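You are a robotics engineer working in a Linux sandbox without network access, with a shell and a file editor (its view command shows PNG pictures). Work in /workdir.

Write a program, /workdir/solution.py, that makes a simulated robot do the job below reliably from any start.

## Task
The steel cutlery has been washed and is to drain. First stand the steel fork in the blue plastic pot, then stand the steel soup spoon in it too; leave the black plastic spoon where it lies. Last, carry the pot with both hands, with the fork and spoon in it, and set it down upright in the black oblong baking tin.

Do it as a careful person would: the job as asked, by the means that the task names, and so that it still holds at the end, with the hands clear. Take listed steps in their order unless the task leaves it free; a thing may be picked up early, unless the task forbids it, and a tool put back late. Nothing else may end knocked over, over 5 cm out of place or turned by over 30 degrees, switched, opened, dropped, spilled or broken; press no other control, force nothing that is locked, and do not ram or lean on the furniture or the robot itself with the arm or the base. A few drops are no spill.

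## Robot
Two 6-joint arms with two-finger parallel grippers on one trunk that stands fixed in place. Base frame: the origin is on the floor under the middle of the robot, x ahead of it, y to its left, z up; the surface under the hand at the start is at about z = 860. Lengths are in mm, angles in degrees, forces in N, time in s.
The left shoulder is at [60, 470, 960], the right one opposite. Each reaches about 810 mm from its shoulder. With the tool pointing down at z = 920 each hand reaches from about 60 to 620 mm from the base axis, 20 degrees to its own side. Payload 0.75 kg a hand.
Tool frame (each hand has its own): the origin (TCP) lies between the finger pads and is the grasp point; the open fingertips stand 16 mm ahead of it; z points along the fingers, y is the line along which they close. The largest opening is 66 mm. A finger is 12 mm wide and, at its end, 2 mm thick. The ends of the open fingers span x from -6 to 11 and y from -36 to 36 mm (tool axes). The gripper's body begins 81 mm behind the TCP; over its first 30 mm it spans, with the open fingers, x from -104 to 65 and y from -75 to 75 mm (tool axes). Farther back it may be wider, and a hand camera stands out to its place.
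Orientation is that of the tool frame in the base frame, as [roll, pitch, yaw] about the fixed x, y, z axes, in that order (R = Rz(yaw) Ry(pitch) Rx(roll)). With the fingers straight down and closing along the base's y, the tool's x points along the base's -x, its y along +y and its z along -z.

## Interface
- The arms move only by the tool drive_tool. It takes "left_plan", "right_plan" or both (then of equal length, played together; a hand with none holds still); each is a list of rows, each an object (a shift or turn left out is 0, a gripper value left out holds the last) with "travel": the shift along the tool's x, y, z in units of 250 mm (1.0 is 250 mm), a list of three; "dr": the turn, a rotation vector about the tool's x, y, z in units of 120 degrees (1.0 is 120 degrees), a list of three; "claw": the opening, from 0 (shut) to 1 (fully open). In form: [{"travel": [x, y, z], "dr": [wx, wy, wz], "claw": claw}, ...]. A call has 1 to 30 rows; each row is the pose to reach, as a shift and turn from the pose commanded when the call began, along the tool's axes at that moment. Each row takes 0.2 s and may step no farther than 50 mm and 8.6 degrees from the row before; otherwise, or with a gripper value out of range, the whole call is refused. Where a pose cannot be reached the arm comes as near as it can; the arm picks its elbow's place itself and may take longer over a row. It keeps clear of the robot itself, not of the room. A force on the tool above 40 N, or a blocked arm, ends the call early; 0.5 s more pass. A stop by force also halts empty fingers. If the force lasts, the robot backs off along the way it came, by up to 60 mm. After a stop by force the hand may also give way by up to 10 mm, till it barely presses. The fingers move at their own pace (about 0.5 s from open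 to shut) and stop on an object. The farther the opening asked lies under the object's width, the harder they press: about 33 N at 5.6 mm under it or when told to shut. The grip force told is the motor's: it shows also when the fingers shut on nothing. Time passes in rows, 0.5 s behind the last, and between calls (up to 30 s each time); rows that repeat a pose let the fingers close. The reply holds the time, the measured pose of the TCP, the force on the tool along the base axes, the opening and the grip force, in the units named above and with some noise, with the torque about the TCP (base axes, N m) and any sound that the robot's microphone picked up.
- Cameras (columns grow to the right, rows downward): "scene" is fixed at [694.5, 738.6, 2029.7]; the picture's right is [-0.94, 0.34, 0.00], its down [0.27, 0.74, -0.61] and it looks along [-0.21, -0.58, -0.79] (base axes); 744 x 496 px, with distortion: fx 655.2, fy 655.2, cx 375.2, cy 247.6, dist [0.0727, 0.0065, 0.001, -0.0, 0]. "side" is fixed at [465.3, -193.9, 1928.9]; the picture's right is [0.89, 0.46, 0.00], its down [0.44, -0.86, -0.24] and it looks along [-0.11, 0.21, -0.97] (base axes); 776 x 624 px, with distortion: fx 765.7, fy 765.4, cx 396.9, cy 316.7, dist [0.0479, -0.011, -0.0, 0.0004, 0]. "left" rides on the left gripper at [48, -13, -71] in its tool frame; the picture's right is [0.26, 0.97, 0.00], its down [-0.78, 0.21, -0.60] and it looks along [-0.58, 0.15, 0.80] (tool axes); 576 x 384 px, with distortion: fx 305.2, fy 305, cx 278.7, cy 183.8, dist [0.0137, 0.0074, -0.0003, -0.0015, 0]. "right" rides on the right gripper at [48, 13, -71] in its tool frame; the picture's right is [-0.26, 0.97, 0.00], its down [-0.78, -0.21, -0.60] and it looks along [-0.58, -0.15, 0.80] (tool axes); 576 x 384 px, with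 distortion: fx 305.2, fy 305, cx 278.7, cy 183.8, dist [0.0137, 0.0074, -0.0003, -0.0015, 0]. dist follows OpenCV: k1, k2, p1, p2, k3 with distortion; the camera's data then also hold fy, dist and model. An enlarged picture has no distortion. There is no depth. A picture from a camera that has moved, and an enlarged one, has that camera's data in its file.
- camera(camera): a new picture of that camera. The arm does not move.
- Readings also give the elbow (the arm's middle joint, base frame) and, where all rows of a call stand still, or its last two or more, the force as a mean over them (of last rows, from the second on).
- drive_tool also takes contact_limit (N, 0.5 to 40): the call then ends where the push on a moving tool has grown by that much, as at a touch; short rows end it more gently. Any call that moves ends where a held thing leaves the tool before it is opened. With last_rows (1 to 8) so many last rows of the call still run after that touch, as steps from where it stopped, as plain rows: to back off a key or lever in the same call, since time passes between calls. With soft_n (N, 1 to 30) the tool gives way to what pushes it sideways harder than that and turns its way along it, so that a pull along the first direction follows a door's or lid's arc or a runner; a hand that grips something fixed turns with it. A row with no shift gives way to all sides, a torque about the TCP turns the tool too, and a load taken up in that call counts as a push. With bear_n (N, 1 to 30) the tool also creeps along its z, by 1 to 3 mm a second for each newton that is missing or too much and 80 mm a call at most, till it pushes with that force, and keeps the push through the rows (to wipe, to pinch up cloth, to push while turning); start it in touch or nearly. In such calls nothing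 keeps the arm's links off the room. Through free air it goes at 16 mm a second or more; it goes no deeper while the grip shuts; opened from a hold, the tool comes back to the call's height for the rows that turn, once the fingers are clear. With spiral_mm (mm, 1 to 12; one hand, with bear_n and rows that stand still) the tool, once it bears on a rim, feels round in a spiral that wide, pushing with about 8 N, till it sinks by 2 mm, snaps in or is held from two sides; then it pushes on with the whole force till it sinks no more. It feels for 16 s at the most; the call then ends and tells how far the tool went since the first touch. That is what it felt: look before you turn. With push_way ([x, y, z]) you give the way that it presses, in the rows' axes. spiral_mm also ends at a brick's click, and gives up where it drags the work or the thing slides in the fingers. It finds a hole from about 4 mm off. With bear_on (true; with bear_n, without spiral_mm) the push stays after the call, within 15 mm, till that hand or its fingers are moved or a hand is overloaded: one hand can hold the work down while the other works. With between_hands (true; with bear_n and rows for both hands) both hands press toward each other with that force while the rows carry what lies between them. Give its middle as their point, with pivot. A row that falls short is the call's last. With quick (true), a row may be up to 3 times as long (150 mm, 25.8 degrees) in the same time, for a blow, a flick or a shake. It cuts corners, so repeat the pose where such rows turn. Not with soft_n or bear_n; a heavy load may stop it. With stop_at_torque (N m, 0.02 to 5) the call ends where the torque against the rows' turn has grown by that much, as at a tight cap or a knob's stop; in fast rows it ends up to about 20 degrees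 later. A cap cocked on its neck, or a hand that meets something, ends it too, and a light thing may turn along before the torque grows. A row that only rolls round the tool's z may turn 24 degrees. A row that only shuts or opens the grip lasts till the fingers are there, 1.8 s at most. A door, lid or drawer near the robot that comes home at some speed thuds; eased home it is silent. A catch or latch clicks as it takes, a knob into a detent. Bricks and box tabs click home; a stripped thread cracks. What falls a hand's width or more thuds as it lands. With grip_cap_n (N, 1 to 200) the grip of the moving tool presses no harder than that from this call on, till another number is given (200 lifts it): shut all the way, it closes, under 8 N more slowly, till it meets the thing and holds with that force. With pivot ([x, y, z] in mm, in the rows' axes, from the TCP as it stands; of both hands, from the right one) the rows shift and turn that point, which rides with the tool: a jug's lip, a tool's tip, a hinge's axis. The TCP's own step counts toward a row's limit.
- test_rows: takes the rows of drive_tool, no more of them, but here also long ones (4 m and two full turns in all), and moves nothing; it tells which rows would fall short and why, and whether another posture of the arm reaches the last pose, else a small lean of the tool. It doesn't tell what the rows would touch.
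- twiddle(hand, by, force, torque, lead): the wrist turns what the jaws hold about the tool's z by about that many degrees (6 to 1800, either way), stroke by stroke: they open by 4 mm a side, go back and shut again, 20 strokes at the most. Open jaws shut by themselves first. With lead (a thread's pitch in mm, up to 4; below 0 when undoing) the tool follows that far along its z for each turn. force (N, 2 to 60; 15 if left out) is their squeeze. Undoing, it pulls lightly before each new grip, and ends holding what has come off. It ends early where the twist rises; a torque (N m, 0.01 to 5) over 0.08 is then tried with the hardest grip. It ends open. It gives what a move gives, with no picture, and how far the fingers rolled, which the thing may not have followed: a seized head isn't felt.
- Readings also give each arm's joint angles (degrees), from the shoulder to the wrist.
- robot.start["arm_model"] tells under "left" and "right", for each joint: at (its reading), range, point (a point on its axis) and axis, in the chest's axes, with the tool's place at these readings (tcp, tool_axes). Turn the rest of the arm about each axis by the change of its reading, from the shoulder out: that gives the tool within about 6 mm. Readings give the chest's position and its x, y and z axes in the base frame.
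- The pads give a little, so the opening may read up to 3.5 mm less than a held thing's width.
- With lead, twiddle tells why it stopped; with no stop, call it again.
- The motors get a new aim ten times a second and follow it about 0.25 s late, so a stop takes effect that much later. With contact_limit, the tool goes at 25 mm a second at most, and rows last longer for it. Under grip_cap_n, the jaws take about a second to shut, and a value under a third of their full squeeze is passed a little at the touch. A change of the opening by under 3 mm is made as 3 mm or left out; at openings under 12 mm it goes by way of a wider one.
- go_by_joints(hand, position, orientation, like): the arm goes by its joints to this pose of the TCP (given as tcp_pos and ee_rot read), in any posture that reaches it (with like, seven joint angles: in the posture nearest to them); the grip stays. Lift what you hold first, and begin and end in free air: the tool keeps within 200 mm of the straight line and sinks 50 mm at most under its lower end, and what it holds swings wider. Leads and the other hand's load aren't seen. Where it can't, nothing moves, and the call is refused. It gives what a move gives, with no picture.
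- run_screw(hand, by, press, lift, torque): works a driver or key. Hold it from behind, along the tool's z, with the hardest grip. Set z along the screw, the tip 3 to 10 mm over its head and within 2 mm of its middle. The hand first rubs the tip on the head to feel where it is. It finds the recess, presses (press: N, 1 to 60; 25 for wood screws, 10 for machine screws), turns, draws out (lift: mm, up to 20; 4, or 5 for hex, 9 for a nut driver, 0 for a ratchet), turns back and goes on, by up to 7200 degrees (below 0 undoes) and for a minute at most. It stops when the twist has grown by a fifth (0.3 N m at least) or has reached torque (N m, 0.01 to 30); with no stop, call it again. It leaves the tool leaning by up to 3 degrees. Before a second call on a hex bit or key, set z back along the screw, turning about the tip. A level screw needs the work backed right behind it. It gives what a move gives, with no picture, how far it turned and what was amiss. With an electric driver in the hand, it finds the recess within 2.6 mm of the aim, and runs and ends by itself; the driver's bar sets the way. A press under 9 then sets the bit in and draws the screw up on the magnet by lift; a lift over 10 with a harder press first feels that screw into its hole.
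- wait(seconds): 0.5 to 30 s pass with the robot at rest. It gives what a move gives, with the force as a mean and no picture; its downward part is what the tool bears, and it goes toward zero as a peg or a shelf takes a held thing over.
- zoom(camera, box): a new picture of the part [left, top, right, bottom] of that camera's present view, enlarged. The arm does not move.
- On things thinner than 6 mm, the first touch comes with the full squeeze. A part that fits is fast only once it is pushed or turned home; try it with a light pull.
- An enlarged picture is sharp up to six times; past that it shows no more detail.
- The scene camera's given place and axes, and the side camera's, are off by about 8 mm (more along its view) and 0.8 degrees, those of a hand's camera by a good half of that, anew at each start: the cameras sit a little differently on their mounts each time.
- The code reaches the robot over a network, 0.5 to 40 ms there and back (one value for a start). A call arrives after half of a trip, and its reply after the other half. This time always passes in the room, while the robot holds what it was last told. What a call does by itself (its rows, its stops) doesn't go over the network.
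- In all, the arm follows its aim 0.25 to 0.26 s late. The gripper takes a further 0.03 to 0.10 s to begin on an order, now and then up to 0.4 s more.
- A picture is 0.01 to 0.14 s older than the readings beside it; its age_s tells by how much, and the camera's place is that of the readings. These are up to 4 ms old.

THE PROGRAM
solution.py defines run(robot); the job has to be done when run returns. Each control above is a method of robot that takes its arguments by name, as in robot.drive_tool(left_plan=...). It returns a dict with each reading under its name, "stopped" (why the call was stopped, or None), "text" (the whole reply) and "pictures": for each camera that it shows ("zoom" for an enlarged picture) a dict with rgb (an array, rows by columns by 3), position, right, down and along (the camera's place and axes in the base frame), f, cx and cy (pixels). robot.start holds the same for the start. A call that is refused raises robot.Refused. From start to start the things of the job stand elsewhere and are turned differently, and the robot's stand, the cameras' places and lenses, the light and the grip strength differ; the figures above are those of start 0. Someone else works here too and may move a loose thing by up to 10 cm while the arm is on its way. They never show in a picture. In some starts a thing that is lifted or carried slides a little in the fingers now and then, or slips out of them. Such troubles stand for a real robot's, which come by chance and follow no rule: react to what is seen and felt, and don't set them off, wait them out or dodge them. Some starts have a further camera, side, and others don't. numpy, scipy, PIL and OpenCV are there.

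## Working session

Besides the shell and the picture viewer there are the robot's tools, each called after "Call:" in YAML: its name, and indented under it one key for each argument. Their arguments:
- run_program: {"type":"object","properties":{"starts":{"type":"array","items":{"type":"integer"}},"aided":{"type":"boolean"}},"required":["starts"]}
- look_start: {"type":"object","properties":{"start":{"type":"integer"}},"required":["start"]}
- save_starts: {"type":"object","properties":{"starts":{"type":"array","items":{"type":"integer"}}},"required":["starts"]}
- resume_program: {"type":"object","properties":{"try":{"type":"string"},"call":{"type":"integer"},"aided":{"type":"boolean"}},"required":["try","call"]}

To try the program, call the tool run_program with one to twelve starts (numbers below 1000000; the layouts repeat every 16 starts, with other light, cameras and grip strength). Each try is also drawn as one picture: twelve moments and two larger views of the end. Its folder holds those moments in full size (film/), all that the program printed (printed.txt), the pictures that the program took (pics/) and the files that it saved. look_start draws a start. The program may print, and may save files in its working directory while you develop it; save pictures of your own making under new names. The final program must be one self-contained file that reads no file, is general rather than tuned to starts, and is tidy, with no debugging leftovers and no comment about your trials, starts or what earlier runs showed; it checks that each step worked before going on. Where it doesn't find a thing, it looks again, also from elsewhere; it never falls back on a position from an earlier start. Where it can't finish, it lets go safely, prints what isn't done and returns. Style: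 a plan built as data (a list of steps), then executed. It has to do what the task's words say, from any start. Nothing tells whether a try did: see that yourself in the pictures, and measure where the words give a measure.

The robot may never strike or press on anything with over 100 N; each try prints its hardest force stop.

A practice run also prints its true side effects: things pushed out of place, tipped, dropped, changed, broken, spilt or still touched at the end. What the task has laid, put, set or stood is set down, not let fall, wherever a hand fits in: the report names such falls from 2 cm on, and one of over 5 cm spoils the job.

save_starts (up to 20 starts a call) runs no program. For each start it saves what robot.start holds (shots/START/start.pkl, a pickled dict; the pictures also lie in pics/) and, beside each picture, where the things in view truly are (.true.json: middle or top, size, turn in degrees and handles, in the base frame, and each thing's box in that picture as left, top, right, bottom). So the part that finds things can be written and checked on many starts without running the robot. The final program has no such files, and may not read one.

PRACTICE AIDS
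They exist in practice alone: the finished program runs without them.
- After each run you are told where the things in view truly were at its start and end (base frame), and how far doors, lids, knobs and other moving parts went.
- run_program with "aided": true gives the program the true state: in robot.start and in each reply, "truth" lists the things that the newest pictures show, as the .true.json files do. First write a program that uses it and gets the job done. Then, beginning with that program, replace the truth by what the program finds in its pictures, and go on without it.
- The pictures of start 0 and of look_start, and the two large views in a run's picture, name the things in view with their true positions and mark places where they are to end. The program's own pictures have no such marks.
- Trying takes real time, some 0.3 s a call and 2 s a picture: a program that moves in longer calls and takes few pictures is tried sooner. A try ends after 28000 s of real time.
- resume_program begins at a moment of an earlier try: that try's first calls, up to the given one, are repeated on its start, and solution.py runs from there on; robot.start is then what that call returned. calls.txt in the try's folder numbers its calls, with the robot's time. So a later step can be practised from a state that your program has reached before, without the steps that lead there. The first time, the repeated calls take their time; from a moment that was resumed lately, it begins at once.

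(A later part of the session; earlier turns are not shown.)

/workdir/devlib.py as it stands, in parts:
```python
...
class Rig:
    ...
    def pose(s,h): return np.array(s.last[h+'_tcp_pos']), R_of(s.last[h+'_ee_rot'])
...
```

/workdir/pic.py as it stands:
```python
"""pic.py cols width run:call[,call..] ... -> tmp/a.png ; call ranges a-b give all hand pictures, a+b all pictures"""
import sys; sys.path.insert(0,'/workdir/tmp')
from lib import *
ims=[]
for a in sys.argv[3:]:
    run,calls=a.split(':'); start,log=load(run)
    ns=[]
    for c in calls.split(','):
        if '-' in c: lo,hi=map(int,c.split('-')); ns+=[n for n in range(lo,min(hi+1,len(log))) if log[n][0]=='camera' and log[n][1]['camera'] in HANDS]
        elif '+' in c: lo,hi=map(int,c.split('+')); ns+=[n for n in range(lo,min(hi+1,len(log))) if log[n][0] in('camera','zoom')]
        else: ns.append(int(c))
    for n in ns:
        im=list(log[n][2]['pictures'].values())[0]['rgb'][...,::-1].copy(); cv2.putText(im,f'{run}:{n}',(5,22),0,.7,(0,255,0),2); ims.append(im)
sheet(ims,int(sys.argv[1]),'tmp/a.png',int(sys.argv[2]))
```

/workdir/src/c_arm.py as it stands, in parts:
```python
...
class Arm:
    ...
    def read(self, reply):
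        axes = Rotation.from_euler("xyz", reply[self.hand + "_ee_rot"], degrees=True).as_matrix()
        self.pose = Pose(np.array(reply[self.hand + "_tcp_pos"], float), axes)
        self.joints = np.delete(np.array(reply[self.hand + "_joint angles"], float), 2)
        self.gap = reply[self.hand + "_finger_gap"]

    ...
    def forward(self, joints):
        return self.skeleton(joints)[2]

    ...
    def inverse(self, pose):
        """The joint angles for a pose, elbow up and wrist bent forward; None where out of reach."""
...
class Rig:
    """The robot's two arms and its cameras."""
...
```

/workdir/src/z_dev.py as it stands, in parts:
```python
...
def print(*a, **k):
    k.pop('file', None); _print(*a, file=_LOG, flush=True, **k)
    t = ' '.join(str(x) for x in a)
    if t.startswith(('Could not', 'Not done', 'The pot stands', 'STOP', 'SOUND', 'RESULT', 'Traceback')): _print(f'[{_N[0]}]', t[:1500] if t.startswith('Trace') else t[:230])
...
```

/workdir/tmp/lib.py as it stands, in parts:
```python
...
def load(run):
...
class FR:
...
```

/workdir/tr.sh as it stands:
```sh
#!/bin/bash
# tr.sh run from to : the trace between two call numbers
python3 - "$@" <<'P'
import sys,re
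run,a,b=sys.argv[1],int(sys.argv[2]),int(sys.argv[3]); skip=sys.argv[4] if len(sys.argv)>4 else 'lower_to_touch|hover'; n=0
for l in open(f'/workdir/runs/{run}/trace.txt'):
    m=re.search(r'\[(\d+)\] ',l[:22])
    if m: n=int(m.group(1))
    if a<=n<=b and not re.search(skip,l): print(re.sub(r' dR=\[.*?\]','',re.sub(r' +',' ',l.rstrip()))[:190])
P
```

View /workdir/tmp/a.png

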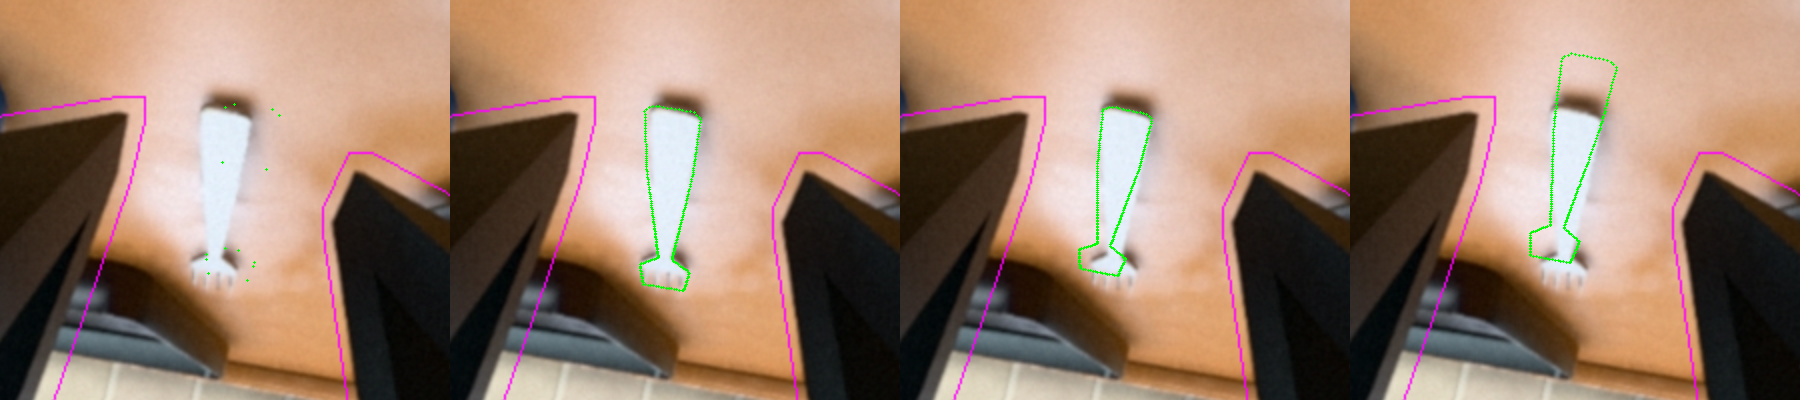

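```bash
cd /workdir && ./tr.sh 011_start7 150 194 "park|hover"; python3 pic.py 4 440 011_start7:160+192
```

```text
[150] t=194.0 move<settle<take_pot l n=3 p=[331.3 103.7 957.4] d=[ 0.7 1.2 -1.2] F=[1.0, 1.5, -10.1] gap=66.0 g=0.0
[150] t=194.0 move<settle<take_pot r n=3 p=[336.2 -28.8 938. ] d=[0.7 1. 1.8] F=[0.3, 2.0, 6.8] gap=66.0 g=0.0
 [151] best_of pot_near 0.54/0.90 0.54/0.90 0.54/0.90 [] -> <[355.5 26.9 863.7] h-0 t4.4>
 [152] best_of pot_near 0.53/0.85 0.51/0.51 0.53/0.85 [] -> <[359.6 42.6 847.3] h0 t7.7>
[153] t=196.5 move<settle<take_pot l n=5 p=[340.1 85.4 956.2] d=[ 0.6 1.3 -0.8] F=[-7.8, 11.5, 1.1] gap=66.0 g=0.1
[153] t=196.5 move<settle<take_pot r n=5 p=[339.5 -7.6 941.3] d=[-0.2 -0.5 1.1] F=[-7.9, -10.4, 1.3] gap=66.0 g=0.0
[154] t=198.1 move<take_pot l n=5 p=[342.5 77.9 957.2] d=[0.2 1.3 0.2] F=[-8.6, 13.9, 1.3] gap=66.0 g=0.1
[154] t=198.1 move<take_pot r n=5 p=[344.3 -1.4 940.4] d=[ 3.2 -2.2 0.2] F=[-7.2, -14.2, 3.4] gap=66.0 g=0.0
[155] t=200.1 grip<take_pot l n=7 p=[343.3 78. 957.3] d=[1. 1.4 0.3] F=[-10.0, 13.8, 2.7] gap=66.0 g=0.4
[155] t=200.1 grip<take_pot r n=7 p=[344.9 -0.6 940.6] d=[ 3.8 -1.4 0.4] F=[-7.6, -15.8, 3.0] gap=66.0 g=0.3
[156] t=202.1 grip<take_pot l n=7 p=[344.4 78. 957.5] d=[2.1 1.4 0.5] F=[-8.8, 15.9, 3.4] gap=66.0 g=0.0
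[156] t=202.1 grip<take_pot r n=7 p=[345.4 -0.3 940.7] d=[ 4.3 -1.1 0.5] F=[-4.9, -19.0, 3.3] gap=66.0 g=0.2
[157] t=204.2 grip<take_pot l n=7 p=[345.9 79. 957.3] d=[3.6 2.4 0.3] F=[-3.9, 17.9, 2.2] gap=63.6 g=7.0
[157] t=204.2 grip<take_pot r n=7 p=[347.7 -1.2 940.2] d=[ 6.6 -2. 0. ] F=[-5.3, -18.1, 3.0] gap=63.9 g=10.2
 TRUTH [158] fork ([384.0, 27.0, 942.0], 115.0, 58) [859.0, 1024.0]
 TRUTH [158] cutlery pot ([369.0, 42.0, 918.0], -98.0, 0) [860.0, 976.0]
 TRUTH [158] soup spoon ([387.0, 48.0, 941.0], -168.0, 56) [860.0, 1023.0]
== set the pot down in the tin
[160] t=206.2 move<shift_pot<carry_pot l n=4 p=[343.8 78.6 961.6] d=[ 1.5 2. -3.3] F=[-2.3, 14.1, -11.4] gap=63.6 g=7.2
[160] t=206.2 move<shift_pot<carry_pot r n=4 p=[345. -1.5 942.7] d=[ 3.9 -2.3 -5.3] F=[4.7, -5.4, -9.5] gap=63.6 g=9.2
[161] t=207.8 move<shift_pot<carry_pot l n=5 p=[343.8 76.9 973.7] d=[ 0.3 0.1 -1.2] F=[-3.3, 11.0, -9.3] gap=63.6 g=7.1
[161] t=207.8 move<shift_pot<carry_pot r n=5 p=[345.6 -2.7 948.6] d=[ 2.9 -3.7 -10.5] F=[1.2, -9.6, -12.4] gap=62.9 g=7.0
[162] t=209.5 move<shift_pot<carry_pot l n=6 p=[344.6 78.7 983.1] d=[-0.2 0.8 0.8] F=[-2.6, 10.2, -8.0] gap=63.6 g=7.2
[162] t=209.5 move<shift_pot<carry_pot r n=6 p=[347.4 -0.9 959.3] d=[ 3.4 -3. -12. ] F=[3.3, -10.0, -13.9] gap=62.9 g=6.9
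[163] t=211.1 move<shift_pot<carry_pot l n=5 p=[345.5 78.2 991.7] d=[-0.1 0.3 2.9] F=[-1.6, 11.0, -7.6] gap=63.6 g=6.6
[163] t=211.1 move<shift_pot<carry_pot r n=5 p=[348.8 -1.5 968.9] d=[ 4.6 -3.6 -13. ] F=[3.1, -8.2, -13.8] gap=62.6 g=7.0
[164] t=213.1 move<shift_pot<carry_pot l n=5 p=[345.8 78.1 997.4] d=[-0. -0.2 2.5] F=[-2.7, 11.5, -7.1] gap=63.2 g=7.0
[164] t=213.1 move<shift_pot<carry_pot r n=5 p=[349.1 -1.8 978.2] d=[ 5.6 -4.2 -13.2] F=[4.9, -10.4, -14.1] gap=62.9 g=5.2
[165] t=214.4 move<shift_pot<carry_pot l n=4 p=[ 345.3 79.2 1004.1] d=[-0.6 0.5 1.8] F=[-4.3, 11.3, -7.3] gap=63.2 g=6.8
[165] t=214.4 move<shift_pot<carry_pot r n=4 p=[349.5 -1.2 988.2] d=[ 6.8 -4. -11.8] F=[5.6, -9.8, -13.6] gap=62.9 g=4.6
[166] t=215.8 move<shift_pot<carry_pot l n=4 p=[ 345.4 79.1 1010.7] d=[-0.9 0.4 0.4] F=[-3.9, 12.6, -7.5] gap=63.2 g=6.7
[166] t=215.8 move<shift_pot<carry_pot r n=4 p=[349.7 -1.6 995.4] d=[ 8.1 -4.4 -12. ] F=[5.4, -8.6, -11.8] gap=62.9 g=5.0
 TRUTH [167] fork ([383.0, 26.0, 994.0], 113.0, 55) [914.0, 1074.0]
 TRUTH [167] cutlery pot ([367.0, 43.0, 972.0], -100.0, 4) [910.0, 1033.0]
 TRUTH [167] soup spoon ([385.0, 47.0, 995.0], -175.0, 56) [914.0, 1077.0]
 TRUTH [168] fork ([383.0, 26.0, 995.0], 113.0, 55) [915.0, 1075.0]
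[169] t=217.9 move<shift_pot<carry_pot l n=4 p=[ 366.5 83.4 1008.5] d=[-2.1 -0.7 -2.8] F=[-15.2, 17.6, 1.1] gap=63.2 g=6.8
[169] t=217.9 move<shift_pot<carry_pot r n=4 p=[ 369.2 1.7 1004.6] d=[ 8.7 -6.6 -2.6] F=[-6.0, -22.3, 0.5] gap=62.9 g=4.9
[170] t=219.4 move<shift_pot<carry_pot l n=5 p=[ 387.8 89.3 1011.2] d=[-3.9 -1.2 -2.4] F=[-17.2, 16.2, -0.5] gap=63.6 g=6.9
[170] t=219.4 move<shift_pot<carry_pot r n=5 p=[388.2 8.3 999. ] d=[ 8.4 -6.4 -2.6] F=[-7.3, -21.6, -1.3] gap=62.9 g=4.4
[171] t=221.0 move<shift_pot<carry_pot l n=5 p=[ 409.4 92.2 1015.4] d=[-5.9 -3.9 1.2] F=[-15.8, 14.8, -1.1] gap=63.6 g=6.2
[171] t=221.0 move<shift_pot<carry_pot r n=5 p=[407. 13.6 993.1] d=[ 7.3 -7. -6.2] F=[-9.4, -21.1, -1.5] gap=62.9 g=3.9
[172] t=222.5 move<shift_pot<carry_pot l n=5 p=[ 433.6 98.6 1013.5] d=[-5.6 -3.9 1.1] F=[-17.7, 15.2, 0.4] gap=63.6 g=7.2
[172] t=222.5 move<shift_pot<carry_pot r n=5 p=[429.2 19.9 993.8] d=[ 8.8 -7.3 -6.8] F=[-9.3, -21.5, -1.0] gap=62.6 g=3.8
[173] t=223.9 move<shift_pot<carry_pot l n=4 p=[ 455.1 103.2 1012.8] d=[-6.8 -4.9 1.1] F=[-18.2, 14.5, 0.9] gap=63.6 g=6.5
[173] t=223.9 move<shift_pot<carry_pot r n=4 p=[448.9 25. 994.4] d=[ 9. -8.2 -7. ] F=[-10.6, -21.8, 0.1] gap=62.9 g=4.7
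[174] t=225.2 move<shift_pot<carry_pot l n=4 p=[ 477. 109.8 1011.8] d=[-7.9 -4.1 0.4] F=[-19.1, 14.3, -0.2] gap=63.6 g=6.7
[174] t=225.2 move<shift_pot<carry_pot r n=4 p=[468.7 31.7 995.3] d=[ 9.1 -7.8 -6.6] F=[-9.3, -20.8, -1.5] gap=62.6 g=3.8
[175] t=226.6 move<shift_pot<carry_pot l n=4 p=[ 501.8 113.3 1011.4] d=[-6.4 -5.6 -0.3] F=[-19.7, 14.1, 0.8] gap=63.2 g=7.1
[175] t=226.6 move<shift_pot<carry_pot r n=4 p=[490.6 36.5 995. ] d=[11. -8.5 -6.9] F=[-12.6, -23.6, -1.4] gap=62.9 g=4.1
[176] t=227.9 move<shift_pot<carry_pot l n=4 p=[ 521.4 118.5 1015. ] d=[-8.4 -6. 2.7] F=[-20.2, 13.3, -0.9] gap=63.2 g=7.1
[176] t=227.9 move<shift_pot<carry_pot r n=4 p=[507.5 44.1 994.4] d=[ 9. -7.1 -7.6] F=[-13.8, -20.8, -2.3] gap=62.6 g=4.1
[177] t=229.3 move<shift_pot<carry_pot l n=4 p=[ 544.4 122.5 1013. ] d=[-8.4 -7. 2.3] F=[-23.7, 12.0, -0.7] gap=63.2 g=5.8
[177] t=229.3 move<shift_pot<carry_pot r n=4 p=[527.5 48.2 993.3] d=[ 8. -8.4 -9.2] F=[-15.8, -19.9, -2.6] gap=62.6 g=3.4
[178] t=230.6 move<shift_pot<carry_pot l n=4 p=[ 569. 128.3 1012.4] d=[-6.3 -7. 2.1] F=[-23.5, 12.9, -0.2] gap=63.2 g=5.6
[178] t=230.6 move<shift_pot<carry_pot r n=4 p=[549.5 55.2 995.2] d=[ 8.9 -7.6 -8.5] F=[-18.2, -23.3, -2.8] gap=62.6 g=3.5
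 TRUTH [179] fork ([588.0, 72.0, 990.0], 95.0, 44) [924.0, 1057.0]
 TRUTH [179] cutlery pot ([577.0, 98.0, 973.0], -117.0, 16) [900.0, 1046.0]
 TRUTH [179] soup spoon ([596.0, 91.0, 995.0], 153.0, 55) [915.0, 1076.0]
 TRUTH [180] fork ([588.0, 72.0, 991.0], 95.0, 44) [924.0, 1057.0]
 TRUTH [180] cutlery pot ([578.0, 98.0, 973.0], -117.0, 16) [900.0, 1046.0]
 TRUTH [180] soup spoon ([597.0, 91.0, 995.0], 153.0, 55) [915.0, 1076.0]
 TRUTH [181] cutlery pot ([578.0, 97.0, 973.0], -117.0, 16) [900.0, 1046.0]
[183] t=232.5 move<shift_pot<carry_pot l n=4 p=[ 569.6 129.3 1004. ] d=[-4.6 -5.9 1.6] F=[2.3, 5.0, 6.2] gap=62.9 g=5.1
[183] t=232.5 move<shift_pot<carry_pot r n=4 p=[550.3 54.7 989.8] d=[ 9.9 -7.9 -6.1] F=[7.8, -2.1, 3.1] gap=62.6 g=2.5
[184] t=234.1 move<shift_pot<carry_pot l n=5 p=[567.3 128.7 996. ] d=[-5.5 -6.3 1. ] F=[4.5, 5.6, 6.4] gap=62.9 g=5.0
[184] t=234.1 move<shift_pot<carry_pot r n=5 p=[548.5 54.7 979.2] d=[ 8.9 -7.5 -7.5] F=[7.9, -3.1, 2.9] gap=62.2 g=2.5
[185] t=235.4 move<shift_pot<carry_pot l n=4 p=[567. 128.7 990.7] d=[-5.8 -6.3 3.1] F=[4.0, 6.3, 7.2] gap=62.9 g=4.7
[185] t=235.4 move<shift_pot<carry_pot r n=4 p=[548. 54.7 973.2] d=[ 8. -7.4 -6. ] F=[6.4, -3.7, 3.1] gap=62.6 g=2.8
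[186] t=236.8 move<shift_pot<carry_pot l n=4 p=[567.1 128.6 981.9] d=[-5.8 -6.4 3.2] F=[4.0, 5.9, 7.1] gap=62.9 g=4.3
[186] t=236.8 move<shift_pot<carry_pot r n=4 p=[548.6 54.8 963.2] d=[ 7.9 -7.1 -7.3] F=[4.8, -4.4, 3.2] gap=62.6 g=2.2
[187] t=238.1 move<shift_pot<carry_pot l n=4 p=[567.6 128.6 973.4] d=[-5.4 -6.3 2.9] F=[0.4, 7.9, 6.9] gap=62.9 g=5.0
[187] t=238.1 move<shift_pot<carry_pot r n=4 p=[549.2 54.2 955.6] d=[ 8.2 -7.6 -7.6] F=[5.2, -4.7, 3.9] gap=62.6 g=3.1
[188] t=239.1 move<lower_to_touch<set_pot_down l n=2 p=[568.1 129.2 970.2] d=[-4.9 -5.7 1.3] F=[-6.3, 9.5, 4.4] gap=62.9 g=4.8
[188] t=239.1 move<lower_to_touch<set_pot_down r n=2 p=[549.8 54.1 954. ] d=[ 8.8 -7.7 -7.6] F=[2.3, -7.5, 2.9] gap=62.6 g=3.3
[189] t=240.0 move<lower_to_touch<set_pot_down l n=2 p=[568.3 129.1 969. ] d=[-4.7 -5.8 1.7] F=[-5.3, 8.8, 4.9] gap=62.9 g=4.6
[189] t=240.0 move<lower_to_touch<set_pot_down r n=2 p=[549.7 53.9 953.1] d=[ 8.7 -7.9 -6.9] F=[7.1, -4.3, 3.1] gap=62.6 g=3.0
[190] t=241.0 move<lower_to_touch<set_pot_down l n=2 p=[568.4 129.2 968.1] d=[-4.6 -5.7 2.4] F=[-1.7, 9.1, 6.5] gap=62.9 g=5.3
[190] t=241.0 move<lower_to_touch<set_pot_down r n=2 p=[549.8 53.8 952.4] d=[ 8.8 -8. -6. ] F=[5.5, -5.2, 4.3] gap=62.6 g=2.6
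[191] t=241.9 move<lower_to_touch<set_pot_down l n=2 p=[568.5 129. 968.1] d=[-4.5 -5.9 4. ] F=[-2.2, 9.2, 6.5] gap=62.9 g=4.2
[191] t=241.9 move<lower_to_touch<set_pot_down r n=2 p=[550.1 53.7 952.3] d=[ 9.1 -8.1 -4.5] F=[8.0, -2.9, 4.1] gap=62.2 g=2.6
STOP time: 243.3 | left_tcp_pos: [569.3, 130.4, 967.9] | left_ee_rot: [-179.9, 65.1, 94.5] | left_contact_force: [-5.3, 8.1, 2.3] | left_wrist_torque: [0.0, -0.06, 0.35] | left_finger_gap: 5
[192] t=243.3 move<lower_to_touch<set_pot_down l n=2 p=[569.3 130.4 967.9] d=[0.1 0.1 0.4] F=[-5.3, 8.1, 2.3] gap=59.2 g=11.8
[192] t=243.3 move<lower_to_touch<set_pot_down r n=2 p=[550.8 52.4 951.1] d=[-26.5 -22.5 78.3] F=[-9.7, -12.8, -3.3] gap=61.9 g=3.4
Could not set the pot down in the tin: stopped in row 2 (right hand): the held thing left the tool; the commanded pose is now the measured one.
== set the pot down in the tin
STOP time: 248.0 | left_tcp_pos: [561.8, 118.0, 994.1] | left_ee_rot: [175.3, 66.2, 88.4] | left_contact_force: [-0.2, 0.3, -0.3] | left_wrist_torque: [-0.1, -0.12, 0.22] | left_finger_gap: 
[193] t=248.0 move<shift_pot<carry_pot l n=30 p=[561.8 118. 994.1] d=[-0.3 -0.7 0.2] F=[-0.2, 0.3, -0.3] gap=61.2 g=0.2
[193] t=248.0 move<shift_pot<carry_pot r n=30 p=[552.7 78.3 920. ] d=[-18.3 -16.2 81.5] F=[-4.0, -3.8, 1.6] gap=60.9 g=0.9
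Could not set the pot down in the tin: stopped in row 21 (right hand): the force on the tool passed its limit at 40 N (the readings are from after the stop); the commanded pose is now the me
== set the pot down in the tin
[194] t=254.6 move<shift_pot<carry_pot l n=30 p=[558.2 111.8 997.3] d=[-14.5 -23.2 11.1] F=[-1.3, 1.5, -0.1] gap=61.2 g=0.1
[194] t=254.6 move<shift_pot<carry_pot r n=30 p=[546.6 86.5 926.3] d=[ 5.7 24.7 -53. ] F=[19.5, 18.5, -13.0] gap=60.9 g=0.4
```

View /workdir/tmp/a.png

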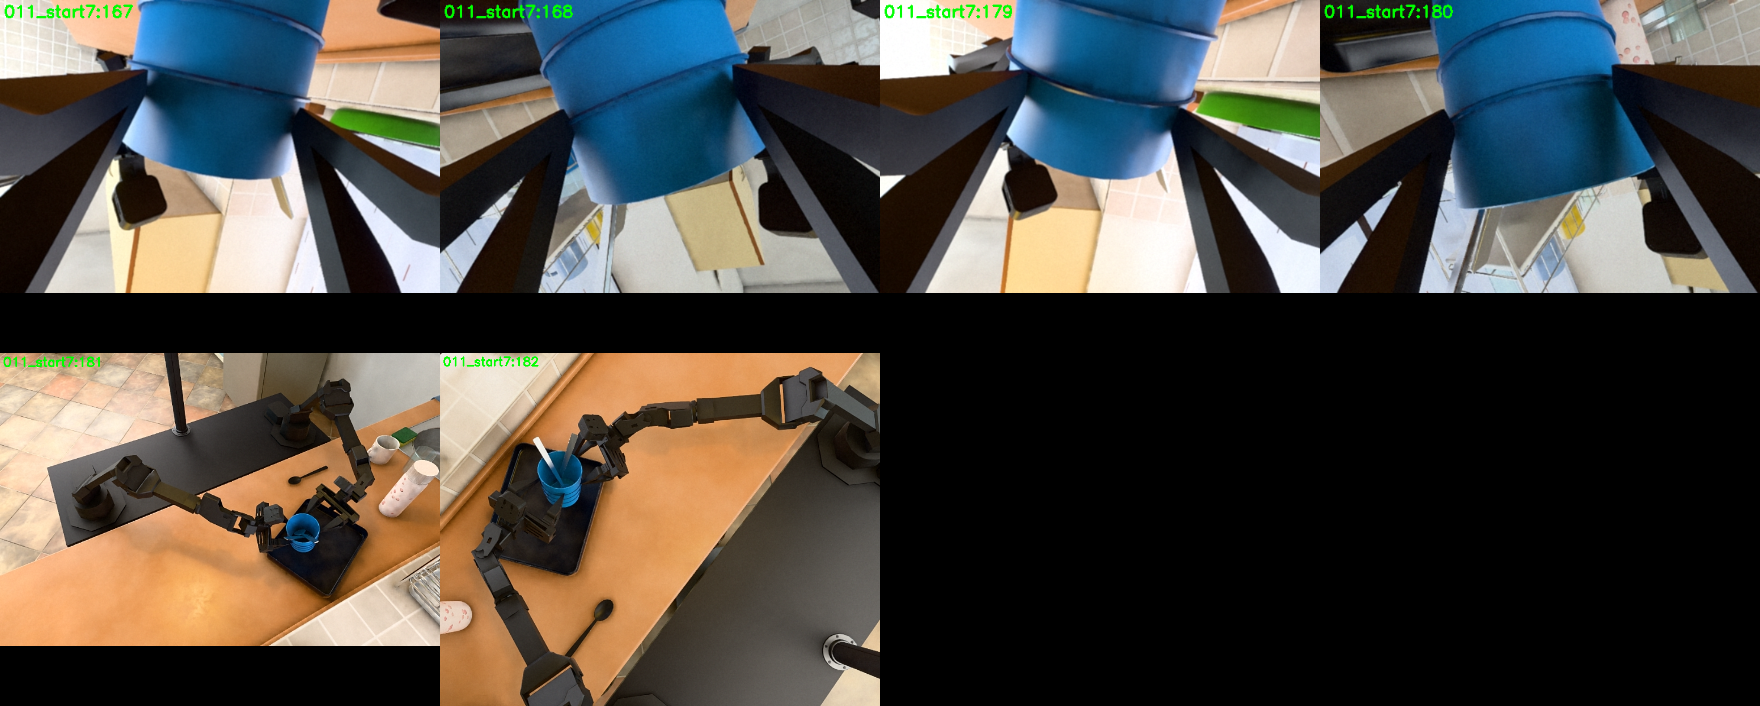

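```bash
cd /workdir && cat > tmp/d2.py <<'E'
import sys; sys.path.insert(0,'/workdir/tmp')
from lib import *
s,l=load('011_start7'); rig=Rig(FR(s)); a=rig.arms['right']
for n in (150,160,170,175,178,185,191,192,193):
    a.read(l[n][2]); print(n,l[n][2]['right_joint angles'],a.pose.at,a.forward(a.joints).at, a.inverse(a.pose))
print(l[192][2]['text']); print(a.limits)
E
python3 tmp/d2.py; grep -n "between_hands" exp*.py | cut -c1-220; ./tr.sh 011_start3 6 22; ./tr.sh 011_start3 110 131 "park|hover|lower"
```

```text
150 [47.0, 16.7, 0.0, 117.2, 114.0, 32.8, -133.6] [336.2 -28.8 938. ] [383.3  21.7 887.4] [  47.     0.6  133.3  114.2   32.8 -133.8]
160 [49.2, 19.4, 0.0, 110.8, 110.9, 28.8, -127.7] [345.   -1.5 942.7] [388.9  48.7 889.5] [  49.3    3.4  126.9  111.1   28.8 -127.8]
170 [46.9, 18.3, 0.0, 99.6, 88.1, 25.9, -101.2] [388.2   8.3 999. ] [434.3  57.7 947.1] [  46.9    2.3  115.6   88.2   25.9 -101.1]
175 [43.1, 33.0, 0.0, 75.9, 68.5, 23.8, -78.0] [490.6  36.5 995. ] [529.2  71.8 927.3] [ 43.1  16.9  92.   68.7  23.8 -78.1]
178 [41.5, 44.5, 0.0, 55.1, 49.9, 27.0, -56.7] [549.5  55.2 995.2] [577.3  80.3 918.3] [ 41.5  28.5  71.1  50.1  27.  -56.8]
185 [41.6, 45.2, 0.0, 58.1, 55.8, 24.4, -63.3] [548.   54.7 973.2] [575.5  79.  896.1] [ 41.6  29.2  74.1  55.8  24.4 -63.2]
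191 [41.4, 46.8, 0.0, 59.4, 61.6, 22.9, -69.5] [550.1  53.7 952.3] [576.3  76.4 873.4] [ 41.5  30.7  75.5  61.6  22.8 -69.4]
192 [41.3, 46.7, 0.0, 59.7, 61.8, 22.7, -69.9] [550.8  52.4 951.1] [577.3  74.9 872.8] [ 41.3  30.6  75.8  62.1  22.6 -70.1]
193 [42.6, 54.3, 0.0, 51.5, 62.7, 23.1, -70.5] [552.7  78.3 920. ] [571.   94.5 838.5] [ 42.6  38.2  67.7  62.8  23.1 -70.6]
time: 243.3
left_tcp_pos: [569.3, 130.4, 967.9]
left_ee_rot: [-179.9, 65.1, 94.5]
left_contact_force: [-5.3, 8.1, 2.3]
left_wrist_torque: [0.0, -0.06, 0.35]
left_finger_gap: 59.2
left_gripper_force: 11.8
left_joint angles: [17.8, 39.8, 0.0, 69.8, 71.4, 62.4, -100.0]
left_elbow: [286.0, 397.2, 1151.9]
right_tcp_pos: [550.8, 52.4, 951.1]
right_ee_rot: [179.9, 64.3, -116.6]
right_contact_force: [-9.7, -12.8, -3.3]
right_wrist_torque: [-0.05, -0.2, -0.93]
right_finger_gap: 61.9
right_gripper_force: 3.4
right_joint angles: [41.3, 46.7, 0.0, 59.7, 61.8, 22.7, -69.9]
right_elbow: [255.0, -299.0, 1121.9]
left joints allow a turn about the tool's z of: [70.0, -270.0]
right joints allow a turn about the tool's z of: [240.0, -100.0]
chest position: [-0.1, 0.1, 960.0]
chest axes: [[1.0, 0.0, 0.0001], [0.0, 1.0, 0.0], [-0.0001, 0.0, 1.0]]
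stopped in row 2 (right hand): the held thing left the tool; the commanded pose is now the measured one
[[-175.  175.]
 [-104.   70.]
 [   2.  178.]
 [-175.  175.]
 [-105.  126.]
 [-175.  175.]]
 TRUTH [6] fork ([309.0, 127.0, 863.0], 104.0, 1) [857.0, 868.0]
 TRUTH [6] cutlery pot ([302.0, -37.0, 918.0], -100.0, 0) [860.0, 975.0]
 TRUTH [6] soup spoon ([366.0, -187.0, 863.0], -35.0, 1) [857.0, 868.0]
 TRUTH [6] pie tin ([646.0, -33.0, 877.0], 78.0, 0) [860.0, 895.0]
 TRUTH [6] salad spoon ([380.0, 300.0, 863.0], -90.0, 1) [857.0, 868.0]
 [7] best_of sight 1.00/0.84 [] -> <[301.8 -19.3 859.9] h0 t0.0>
 [7] best_of find_tin 0.67/0.89 0.69/0.57 0.82/0.41 [] -> <[646.4 -16.2 860.5] h77 t0.6>
 [8] recognise ['fork'] -> <[321.7 44.7 844.5] h102 t3.2>
 [8] survey [] -> {pot: <[301.8 -19.3 859.9] h0 t0.0>, tin: <[646.4 -16.2 860.5] h77 t0.6>, fork: <[321.7 44.7 844.5] h102 t3.2>}
 [8] choose_grasp [] -> Grasp(left s28 a-20)
[9] t=24.5 travel<home_in<pick_up l n=30 p=[ 293.2 56.6 1032.9] d=[-13.7 17.9 14. ] F=[-7.4, 12.0, -2.8] gap=66.0 g=0.1
[10] t=26.5 travel<home_in<pick_up l n=7 p=[ 307.5 38.2 1020. ] d=[ 0.6 -0.5 1.1] F=[-8.9, 15.6, -6.2] gap=66.0 g=0.1
 TRUTH [11] cutlery pot ([399.0, -31.0, 918.0], -100.0, 0) [860.0, 975.0]
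 [11] recognise ['fork'] -> <[342.2 40. 868.8] h99 t2.1>
 [11] choose_grasp [] -> Grasp(left s35 a-20)
Could not pick up the fork: the pot has been moved.
== pick up the fork
[13] t=28.5 move<rise<park l n=4 p=[ 307.7 39.2 1059.1] d=[ 0.8 0.5 -0.9] F=[-9.4, 15.0, -8.9] gap=66.0 g=0.0
[14] t=35.0 travel<park<survey l n=30 p=[ 135.6 297.9 1086.9] d=[ 15.6 -32.1 11.9] F=[2.3, -9.8, 6.4] gap=66.0 g=0.0
[15] t=37.2 travel<park<survey l n=8 p=[ 119.8 329.2 1076. ] d=[-0.2 -0.8 1. ] F=[4.7, -9.0, 5.7] gap=66.0 g=0.1
 [18] best_of sight 1.00/1.00 [] -> <[395.6 -23.3 859.9] h-0 t0.1>
 [18] best_of find_tin 1.00/1.00 1.00/0.46 1.00/0.47 [] -> <[641. -25.7 856.8] h78 t2.0>
 [19] recognise ['fork'] -> <[327.2 41.8 858.1] h104 t1.9>
 [19] survey [] -> {pot: <[395.6 -23.3 859.9] h-0 t0.1>, tin: <[641. -25.7 856.8] h78 t2.0>, fork: <[327.2 41.8 858.1] h104 t1.9>}
 [19] choose_grasp [] -> Grasp(left s35 a-10)
[20] t=45.5 travel<home_in<pick_up l n=30 p=[ 296.5 61.3 1044.8] d=[-15.3 18.6 12.5] F=[-9.5, 12.9, -4.5] gap=66.0 g=0.0
[21] t=47.5 travel<home_in<pick_up l n=7 p=[ 312.5 42.4 1033.4] d=[ 0.7 -0.3 1.1] F=[-8.8, 14.5, -6.2] gap=66.0 g=0.1
 [22] recognise ['fork'] -> <[343.2 41.8 868.6] h100 t1.8>
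 [22] choose_grasp [] -> Grasp(left s42 a0)
[110] t=164.2 travel<stand_in_pot r n=21 p=[ 367.5 -123.5 1193.4] d=[-0.1 0.7 -2.2] F=[4.6, 15.5, 5.0] gap=11.6 g=32.9
 TRUTH [111] soup spoon ([369.0, -132.0, 1137.0], 174.0, 68) [1047.0, 1227.0]
 [111] best_of look_at_load 0.50/0.92 0.50/0.95 0.52/0.90 [] -> <[ 394.4 -123. 1232.1] h-179 t69.2>
 [111] best_of pot_near 0.39/1.00 0.41/1.00 0.39/1.00 [] -> <[402.1 -24.4 856.6] h0 t1.6>
 [111] pot_mismatch [] -> 0.00
[112] t=166.7 move<settle<stand_in_pot r n=9 p=[ 435.5 -23.6 1131.1] d=[-0.4 0.2 -2. ] F=[-8.5, -17.0, -5.1] gap=11.6 g=33.2
 TRUTH [113] soup spoon ([438.0, -32.0, 1075.0], 173.0, 69) [985.0, 1165.0]
 [113] best_of look_at_load 0.53/0.96 0.43/0.88 0.54/0.96 [] -> <[ 461. -22.8 1163.6] h179 t70.0>
 [113] best_of stand_in_pot 0.16/1.00 [] -> <[400.7 -23.5 857. ] h-0 t0.0>
 [113] pot_mismatch [] -> 0.36
[114] t=168.6 move<rise<check_pot_is_at r n=6 p=[ 436.1 -23.5 1167.1] d=[ 0.2 0.3 -2.9] F=[-7.6, -18.7, -8.4] gap=11.6 g=32.9
 TRUTH [117] soup spoon ([319.0, -336.0, 1061.0], 66.0, 3) [1055.0, 1067.0]
 [118] best_of sight 1.00/0.98 [] -> <[399.4 -24.1 859.9] h-0 t0.1>
 [118] best_of find_tin 1.00/1.00 1.00/0.44 1.00/0.47 [] -> <[641.1 -25.7 856.8] h78 t1.9>
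 [118] survey [] -> {pot: <[399.4 -24.1 859.9] h-0 t0.1>, tin: <[641.1 -25.7 856.8] h78 t1.9>}
Could not stand the spoon in the pot: the pot is not under the hand.
== stand the spoon in the pot
 [119] best_of look_at_load 0.50/0.99 0.50/0.99 0.52/0.94 [] -> <[ 282.7 -422. 1062.5] h67 t2.8>
 [119] pot_lookout [] -> <[ 405.7 -42.9 1162. ] h14 t108.5>
[120] t=182.9 travel<stand_in_pot r n=30 p=[ 405.2 -43.1 1160.2] d=[-0.5 -0.2 -1.8] F=[-5.5, -14.9, -5.1] gap=11.4 g=32.8
 TRUTH [121] soup spoon ([411.0, -53.0, 1105.0], -172.0, 70) [1014.0, 1196.0]
 [121] best_of look_at_load 0.50/0.96 0.50/0.96 0.53/0.82 [] -> <[ 432.1 -35.5 1201.9] h-165 t70.8>
 [121] best_of pot_near 0.18/1.00 0.17/1.00 0.18/1.00 [] -> <[400.9 -25.7 865.2] h0 t0.9>
 [121] pot_mismatch [] -> 0.16
[122] t=184.7 move<settle<stand_in_pot r n=5 p=[ 432.1 -17.4 1138.4] d=[-0.5 -0.7 -1. ] F=[-8.2, -14.8, -4.6] gap=11.4 g=33.4
 TRUTH [123] soup spoon ([437.0, -27.0, 1084.0], -172.0, 69) [993.0, 1174.0]
 [123] best_of look_at_load 0.47/0.96 0.38/0.83 0.47/0.95 [] -> <[ 458.5 -9.7 1175.9] h-164 t70.1>
 [123] best_of stand_in_pot 0.21/1.00 [] -> <[399.9 -26. 865.1] h-0 t0.0>
 [123] pot_mismatch [] -> 0.13
[124] t=186.7 move<settle<stand_in_pot r n=7 p=[ 427.6 -18.5 1096.3] d=[-0.8 0. 0.1] F=[0.2, -0.7, 4.0] gap=11.4 g=32.9
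 TRUTH [125] soup spoon ([433.0, -28.0, 1042.0], -174.0, 69) [952.0, 1133.0]
 [125] best_of look_at_load 0.45/0.93 0.45/0.90 0.58/0.64 [] -> <[ 456.4 -11.3 1137.5] h-166 t69.5>
 [125] best_of stand_in_pot 0.11/1.00 [] -> <[398. -25.5 864.8] h0 t0.0>
 [125] pot_mismatch [] -> 0.39
[126] t=189.2 move<rise<check_pot_is_at r n=9 p=[ 427.7 -17.5 1166. ] d=[-0.7 1. -4. ] F=[-2.4, -5.8, -8.0] gap=11.4 g=33.6
 TRUTH [129] soup spoon ([319.0, -338.0, 1058.0], 66.0, 2) [1052.0, 1064.0]
 [130] best_of sight 1.00/0.62 [] -> <[401.5 -17.1 859.9] h-0 t0.0>
 [130] best_of find_tin 0.67/0.89 0.69/0.57 0.76/0.42 [] -> <[646.3 -16.2 860.4] h77 t0.5>
 [130] survey [] -> {pot: <[401.5 -17.1 859.9] h-0 t0.0>, tin: <[646.3 -16.2 860.4] h77 t0.5>}
Could not stand the spoon in the pot: the pot is not under the hand.
== stand the spoon in the pot
 [131] best_of look_at_load 0.45/1.00 0.46/1.00 0.46/1.00 [] -> <[ 282.5 -424.9 1062.6] h68 t3.4>
 [131] pot_lookout [] -> <[ 406.5 -35.8 1159.3] h13 t110.0>
```

```bash
cd /workdir && ./tr.sh 011_start8 112 128 "park|hover|lower|survey|sight|find_tin" | grep -v "t=" ; ./tr.sh 011_start9 40 60 "park|hover|lower|survey|sight|find_tin"; ./tr.sh 011_start9 62 73 "park|survey|sight|find_tin"; ./tr.sh 011_start9 100 106 "park";  ./tr.sh 011_start1 112 121 "park"; python3 pic.py 4 440 011_start3:113,123,125 011_start8:112-127 010_start2:38 011_start9:14,52,56-73
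```

```text
 TRUTH [112] soup spoon ([426.0, -31.0, 1109.0], -141.0, 56) [1027.0, 1191.0]
 [112] best_of look_at_load 0.41/0.97 0.41/0.96 0.41/0.86 [] -> <[ 465.1 -4.2 1190.3] h-151 t55.1>
 [112] best_of pot_near 0.11/1.00 0.11/1.00 0.10/1.00 [] -> None
 TRUTH [117] soup spoon ([318.0, -341.0, 1066.0], 71.0, 8) [1049.0, 1082.0]
Could not stand the spoon in the pot: the pot is not under the hand.
== stand the spoon in the pot
 [119] best_of look_at_load 0.43/1.00 0.41/1.00 0.46/0.91 [] -> <[ 281.3 -423.7 1055.9] h66 t11.3>
 [119] pot_lookout [] -> <[ 442.9 -39.6 1191.6] h32 t114.0>
 TRUTH [122] soup spoon ([437.0, -49.0, 1142.0], -140.0, 58) [1059.0, 1225.0]
 [122] best_of look_at_load 0.45/0.96 0.45/0.96 0.45/0.84 [] -> <[ 472.3 -24.3 1226.4] h-150 t58.2>
 [122] best_of pot_near 0.00/0.00 0.00/0.00 0.00/0.00 [] -> None
 TRUTH [126] soup spoon ([317.0, -339.0, 1060.0], 71.0, 3) [1053.0, 1067.0]
Could not stand the spoon in the pot: the pot is not under the hand.
== stand the spoon in the pot
 [128] best_of look_at_load 0.48/1.00 0.48/1.00 0.52/0.90 [] -> <[ 280.4 -423.1 1060.1] h67 t5.6>
 [128] pot_lookout [] -> <[ 397.3 -30.9 1157.6] h33 t104.5>
[46] t=58.5 grip<pick_up l n=7 p=[227.6 308.9 877. ] d=[ 0.7 0.6 -0.3] F=[-2.5, 1.0, 4.3] gap=12.2 g=27.5
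[47] t=60.6 move<pick_up l n=8 p=[227.6 308.4 946.5] d=[ 0.7 0.1 -0.8] F=[1.7, -3.5, -10.2] gap=12.2 g=28.3
== stand the fork in the pot
STOP time: 62.9 | left_tcp_pos: [227.3, 308.9, 1056.4] | left_ee_rot: [179.7, 9.9, 89.0] | left_contact_force: [-0.4, 0.2, 1.1] | left_wrist_torque: [0.13, 0.11, -0.01] | left_finger_gap: 0.
[48] t=62.9 move<rise<stand_in_pot l n=7 p=[ 227.3 308.9 1056.4] d=[ 0.1 0.1 -0. ] F=[-0.4, 0.2, 1.1] gap=0.0 g=21.9
Could not stand the fork in the pot: stopped in row 6 (left hand): the held thing left the tool; the commanded pose is now the measured one.
== stand the fork in the pot
[49] t=64.0 move<rise<stand_in_pot l n=3 p=[ 228.4 307.9 1060.8] d=[ 1.2 -0.9 0.8] F=[-0.7, -1.2, -7.0] gap=0.0 g=22.3
Could not stand the fork in the pot: the fork is not in the hand.
== pick up the fork
 TRUTH [53] fork ([211.0, 323.0, 864.0], -93.0, 180) [860.0, 867.0]
 [55] recognise ['fork'] -> <[214.2 416.3 863. ] h-93 t1.3>
 [55] choose_grasp [] -> Grasp(left s42 a10)
[56] t=76.3 travel<home_in<pick_up l n=26 p=[ 216. 445.3 1025.1] d=[ 0.1 -0.8 0.4] F=[-1.0, -1.7, 7.6] gap=65.9 g=0.1
 [57] recognise ['fork'] -> <[216.2 424.7 869.4] h-94 t2.6>
 [57] choose_grasp [] -> Grasp(left s42 a10)
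[60] t=79.6 move<settle<home_in l n=9 p=[218. 435.2 925.1] d=[1.1 1.4 0.4] F=[-2.2, -1.8, 7.5] gap=35.6 g=0.0
[64] t=82.1 move<settle<home_in l n=7 p=[213.7 378.2 893.7] d=[0.9 0.5 1.1] F=[0.6, 2.7, 7.8] gap=35.6 g=0.1
 [65] best_of home_in 0.90/0.93 0.81/0.32 0.90/0.93 0.90/0.93 0.79/0.39 0.90/0.93 0.91/0.94 0.83/0.32 0.91/0.93 [] -> <[217.7 420.3 864.5] h-94 t1.8>
[66] t=83.9 move<pick_up l n=4 p=[214.5 377.9 882.9] d=[ 1. 0.2 -0. ] F=[0.9, -1.6, 6.4] gap=26.6 g=0.1
[67] t=84.8 move<lower_to_touch<pick_up l n=2 p=[214. 377.9 881.4] d=[0.5 0.2 0.1] F=[-1.7, 2.0, 6.9] gap=26.6 g=0.0
[68] t=85.8 move<lower_to_touch<pick_up l n=2 p=[214. 377.8 880.4] d=[0.5 0.1 0.7] F=[-0.3, 1.5, 8.1] gap=26.6 g=0.1
[69] t=86.7 move<lower_to_touch<pick_up l n=2 p=[213.5 378.1 878.8] d=[-0. 0.4 0.7] F=[-0.6, -1.0, 8.1] gap=26.6 g=0.0
[70] t=87.6 move<lower_to_touch<pick_up l n=2 p=[213.8 378.2 877. ] d=[0.3 0.5 0.5] F=[-4.1, 2.9, 12.5] gap=27.0 g=0.5
[71] t=88.5 move<lower_to_touch<pick_up l n=2 p=[214.2 378.2 877. ] d=[0.7 0.5 2.1] F=[-7.5, 6.7, 24.1] gap=27.7 g=2.6
[72] t=89.4 move<lower_to_touch<pick_up l n=2 p=[214.3 378.2 876.8] d=[0.8 0.5 3.5] F=[-6.1, 6.9, 32.1] gap=27.7 g=3.2
STOP time: 90.6 | left_tcp_pos: [214.0, 378.2, 876.8] | left_ee_rot: [179.7, 9.6, 85.4] | left_contact_force: [-0.8, 3.6, 6.4] | left_wrist_torque: [-0.02, -0.13, 0.05] | left_finger_gap: 27
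[73] t=90.6 move<lower_to_touch<pick_up l n=2 p=[214. 378.2 876.8] d=[ 0.2 -0.1 0.1] F=[-0.8, 3.6, 6.4] gap=27.4 g=2.3
Could not pick up the fork: stopped in row 2 (left hand): the force on the tool passed its limit at 40 N (the readings are from after the stop); the commanded pose is now the measured one.
== pick up the fork
[100] t=120.2 move<lower_to_touch<pick_up l n=2 p=[213.5 378.6 876.8] d=[0.7 0. 2.8] F=[-4.3, 7.6, 25.6] gap=27.4 g=1.6
[101] t=121.3 move<hover<pick_up l n=3 p=[213.8 378.9 884.3] d=[1. 0.3 0.7] F=[2.6, 0.8, -10.5] gap=26.6 g=0.1
[102] t=122.2 move<hover<pick_up l n=2 p=[213.5 378.4 881.4] d=[ 0.7 -0.2 0.8] F=[-0.9, -1.9, 7.9] gap=26.6 g=0.2
[103] t=123.1 move<hover<pick_up l n=2 p=[214.3 378.3 877.7] d=[ 1.5 -0.3 -0.3] F=[-0.6, 1.5, 7.2] gap=26.6 g=0.0
[104] t=124.0 move<hover<pick_up l n=2 p=[214.1 378.3 877.5] d=[ 1.3 -0.3 -0.1] F=[-1.2, 1.0, 7.3] gap=26.6 g=0.1
[105] t=126.1 grip<pick_up l n=7 p=[214. 378.4 877.2] d=[ 1.2 -0.2 -0.4] F=[0.4, 1.5, 9.0] gap=11.5 g=27.7
STOP time: 128.3 | left_tcp_pos: [213.5, 378.9, 932.5] | left_ee_rot: [179.9, 9.8, 85.7] | left_contact_force: [-0.1, 1.9, 0.9] | left_wrist_torque: [-0.04, 0.26, -0.02] | left_finger_gap: 0
[106] t=128.3 move<pick_up l n=8 p=[213.5 378.9 932.5] d=[ 0. 0.1 -0.2] F=[-0.1, 1.9, 0.9] gap=0.0 g=21.6
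Could not pick up the fork: stopped in row 6 (left hand): the held thing left the tool; the commanded pose is now the measured one.
== stand the fork in the pot
[112] t=152.6 move<lower_to_touch<pick_up r n=2 p=[291.4 -74.3 875.4] d=[1.7 1.2 4.2] F=[3.2, 2.9, 15.3] gap=26.7 g=0.1
[113] t=153.5 move<lower_to_touch<pick_up r n=2 p=[291.5 -74.4 875.4] d=[1.8 1.1 5.8] F=[3.6, 3.0, 17.0] gap=26.7 g=0.2
[114] t=154.6 move<hover<pick_up r n=3 p=[290.3 -76. 878.2] d=[ 0.6 -0.5 -1. ] F=[-1.0, -0.9, -9.3] gap=27.0 g=0.0
[115] t=155.6 move<hover<pick_up r n=2 p=[290.8 -75.5 878.4] d=[ 1.1 -0. 0.8] F=[0.5, -0.5, 5.2] gap=27.0 g=0.0
[116] t=156.5 move<hover<pick_up r n=2 p=[291. -75.3 876.7] d=[1.3 0.2 0.7] F=[0.9, 0.0, 5.4] gap=27.0 g=0.1
[117] t=157.4 move<hover<pick_up r n=2 p=[290.9 -75.3 876.5] d=[1.2 0.2 1.1] F=[0.9, -1.0, 6.2] gap=27.0 g=0.1
[118] t=158.3 move<hover<pick_up r n=2 p=[290.9 -74.9 875.6] d=[1.2 0.6 0.7] F=[1.3, 0.0, 5.1] gap=27.0 g=0.0
[119] t=160.5 grip<pick_up r n=7 p=[289.9 -74.6 875.1] d=[0.2 0.9 0.2] F=[0.0, 1.6, 5.3] gap=11.6 g=32.9
STOP time: 162.6 | left_tcp_pos: [119.4, 331.6, 1074.6] | left_ee_rot: [179.8, 0.1, 112.9] | left_contact_force: [-1.7, 0.7, -0.4] | left_wrist_torque: [0.07, -0.05, 0.03] | left_finger_gap:
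[120] t=162.6 move<pick_up r n=8 p=[289.7 -76. 927. ] d=[-35.8 -59.1 49.7] F=[-0.5, -1.6, -1.2] gap=0.0 g=25.8
Could not pick up the spoon: stopped in row 6 (right hand): the held thing left the tool; the commanded pose is now the measured one.
== stand the spoon in the pot
[121] t=165.4 move<rise<stand_in_pot r n=11 p=[ 326.1 -19. 1070.8] d=[ 0.6 -2.1 10.8] F=[-14.1, -22.4, -11.8] gap=0.0 g=25.3
Could not stand the spoon in the pot: the spoon is not in the hand.
== pick up the spoonTraceback (most recent call last):
  File "/workdir/pic.py", line 6, in <module>
    run,calls=a.split(':'); start,log=load(run)
                                      ~~~~^^^^^
  File "/workdir/tmp/lib.py", line 6, in load
    d=f'runs/{run}'; start,log=pickle.load(open(d+'/log.pkl','rb'))
                                           ~~~~^^^^^^^^^^^^^^^^^^^
FileNotFoundError: [Errno 2] No such file or directory: 'runs/010_start2/log.pkl'
```

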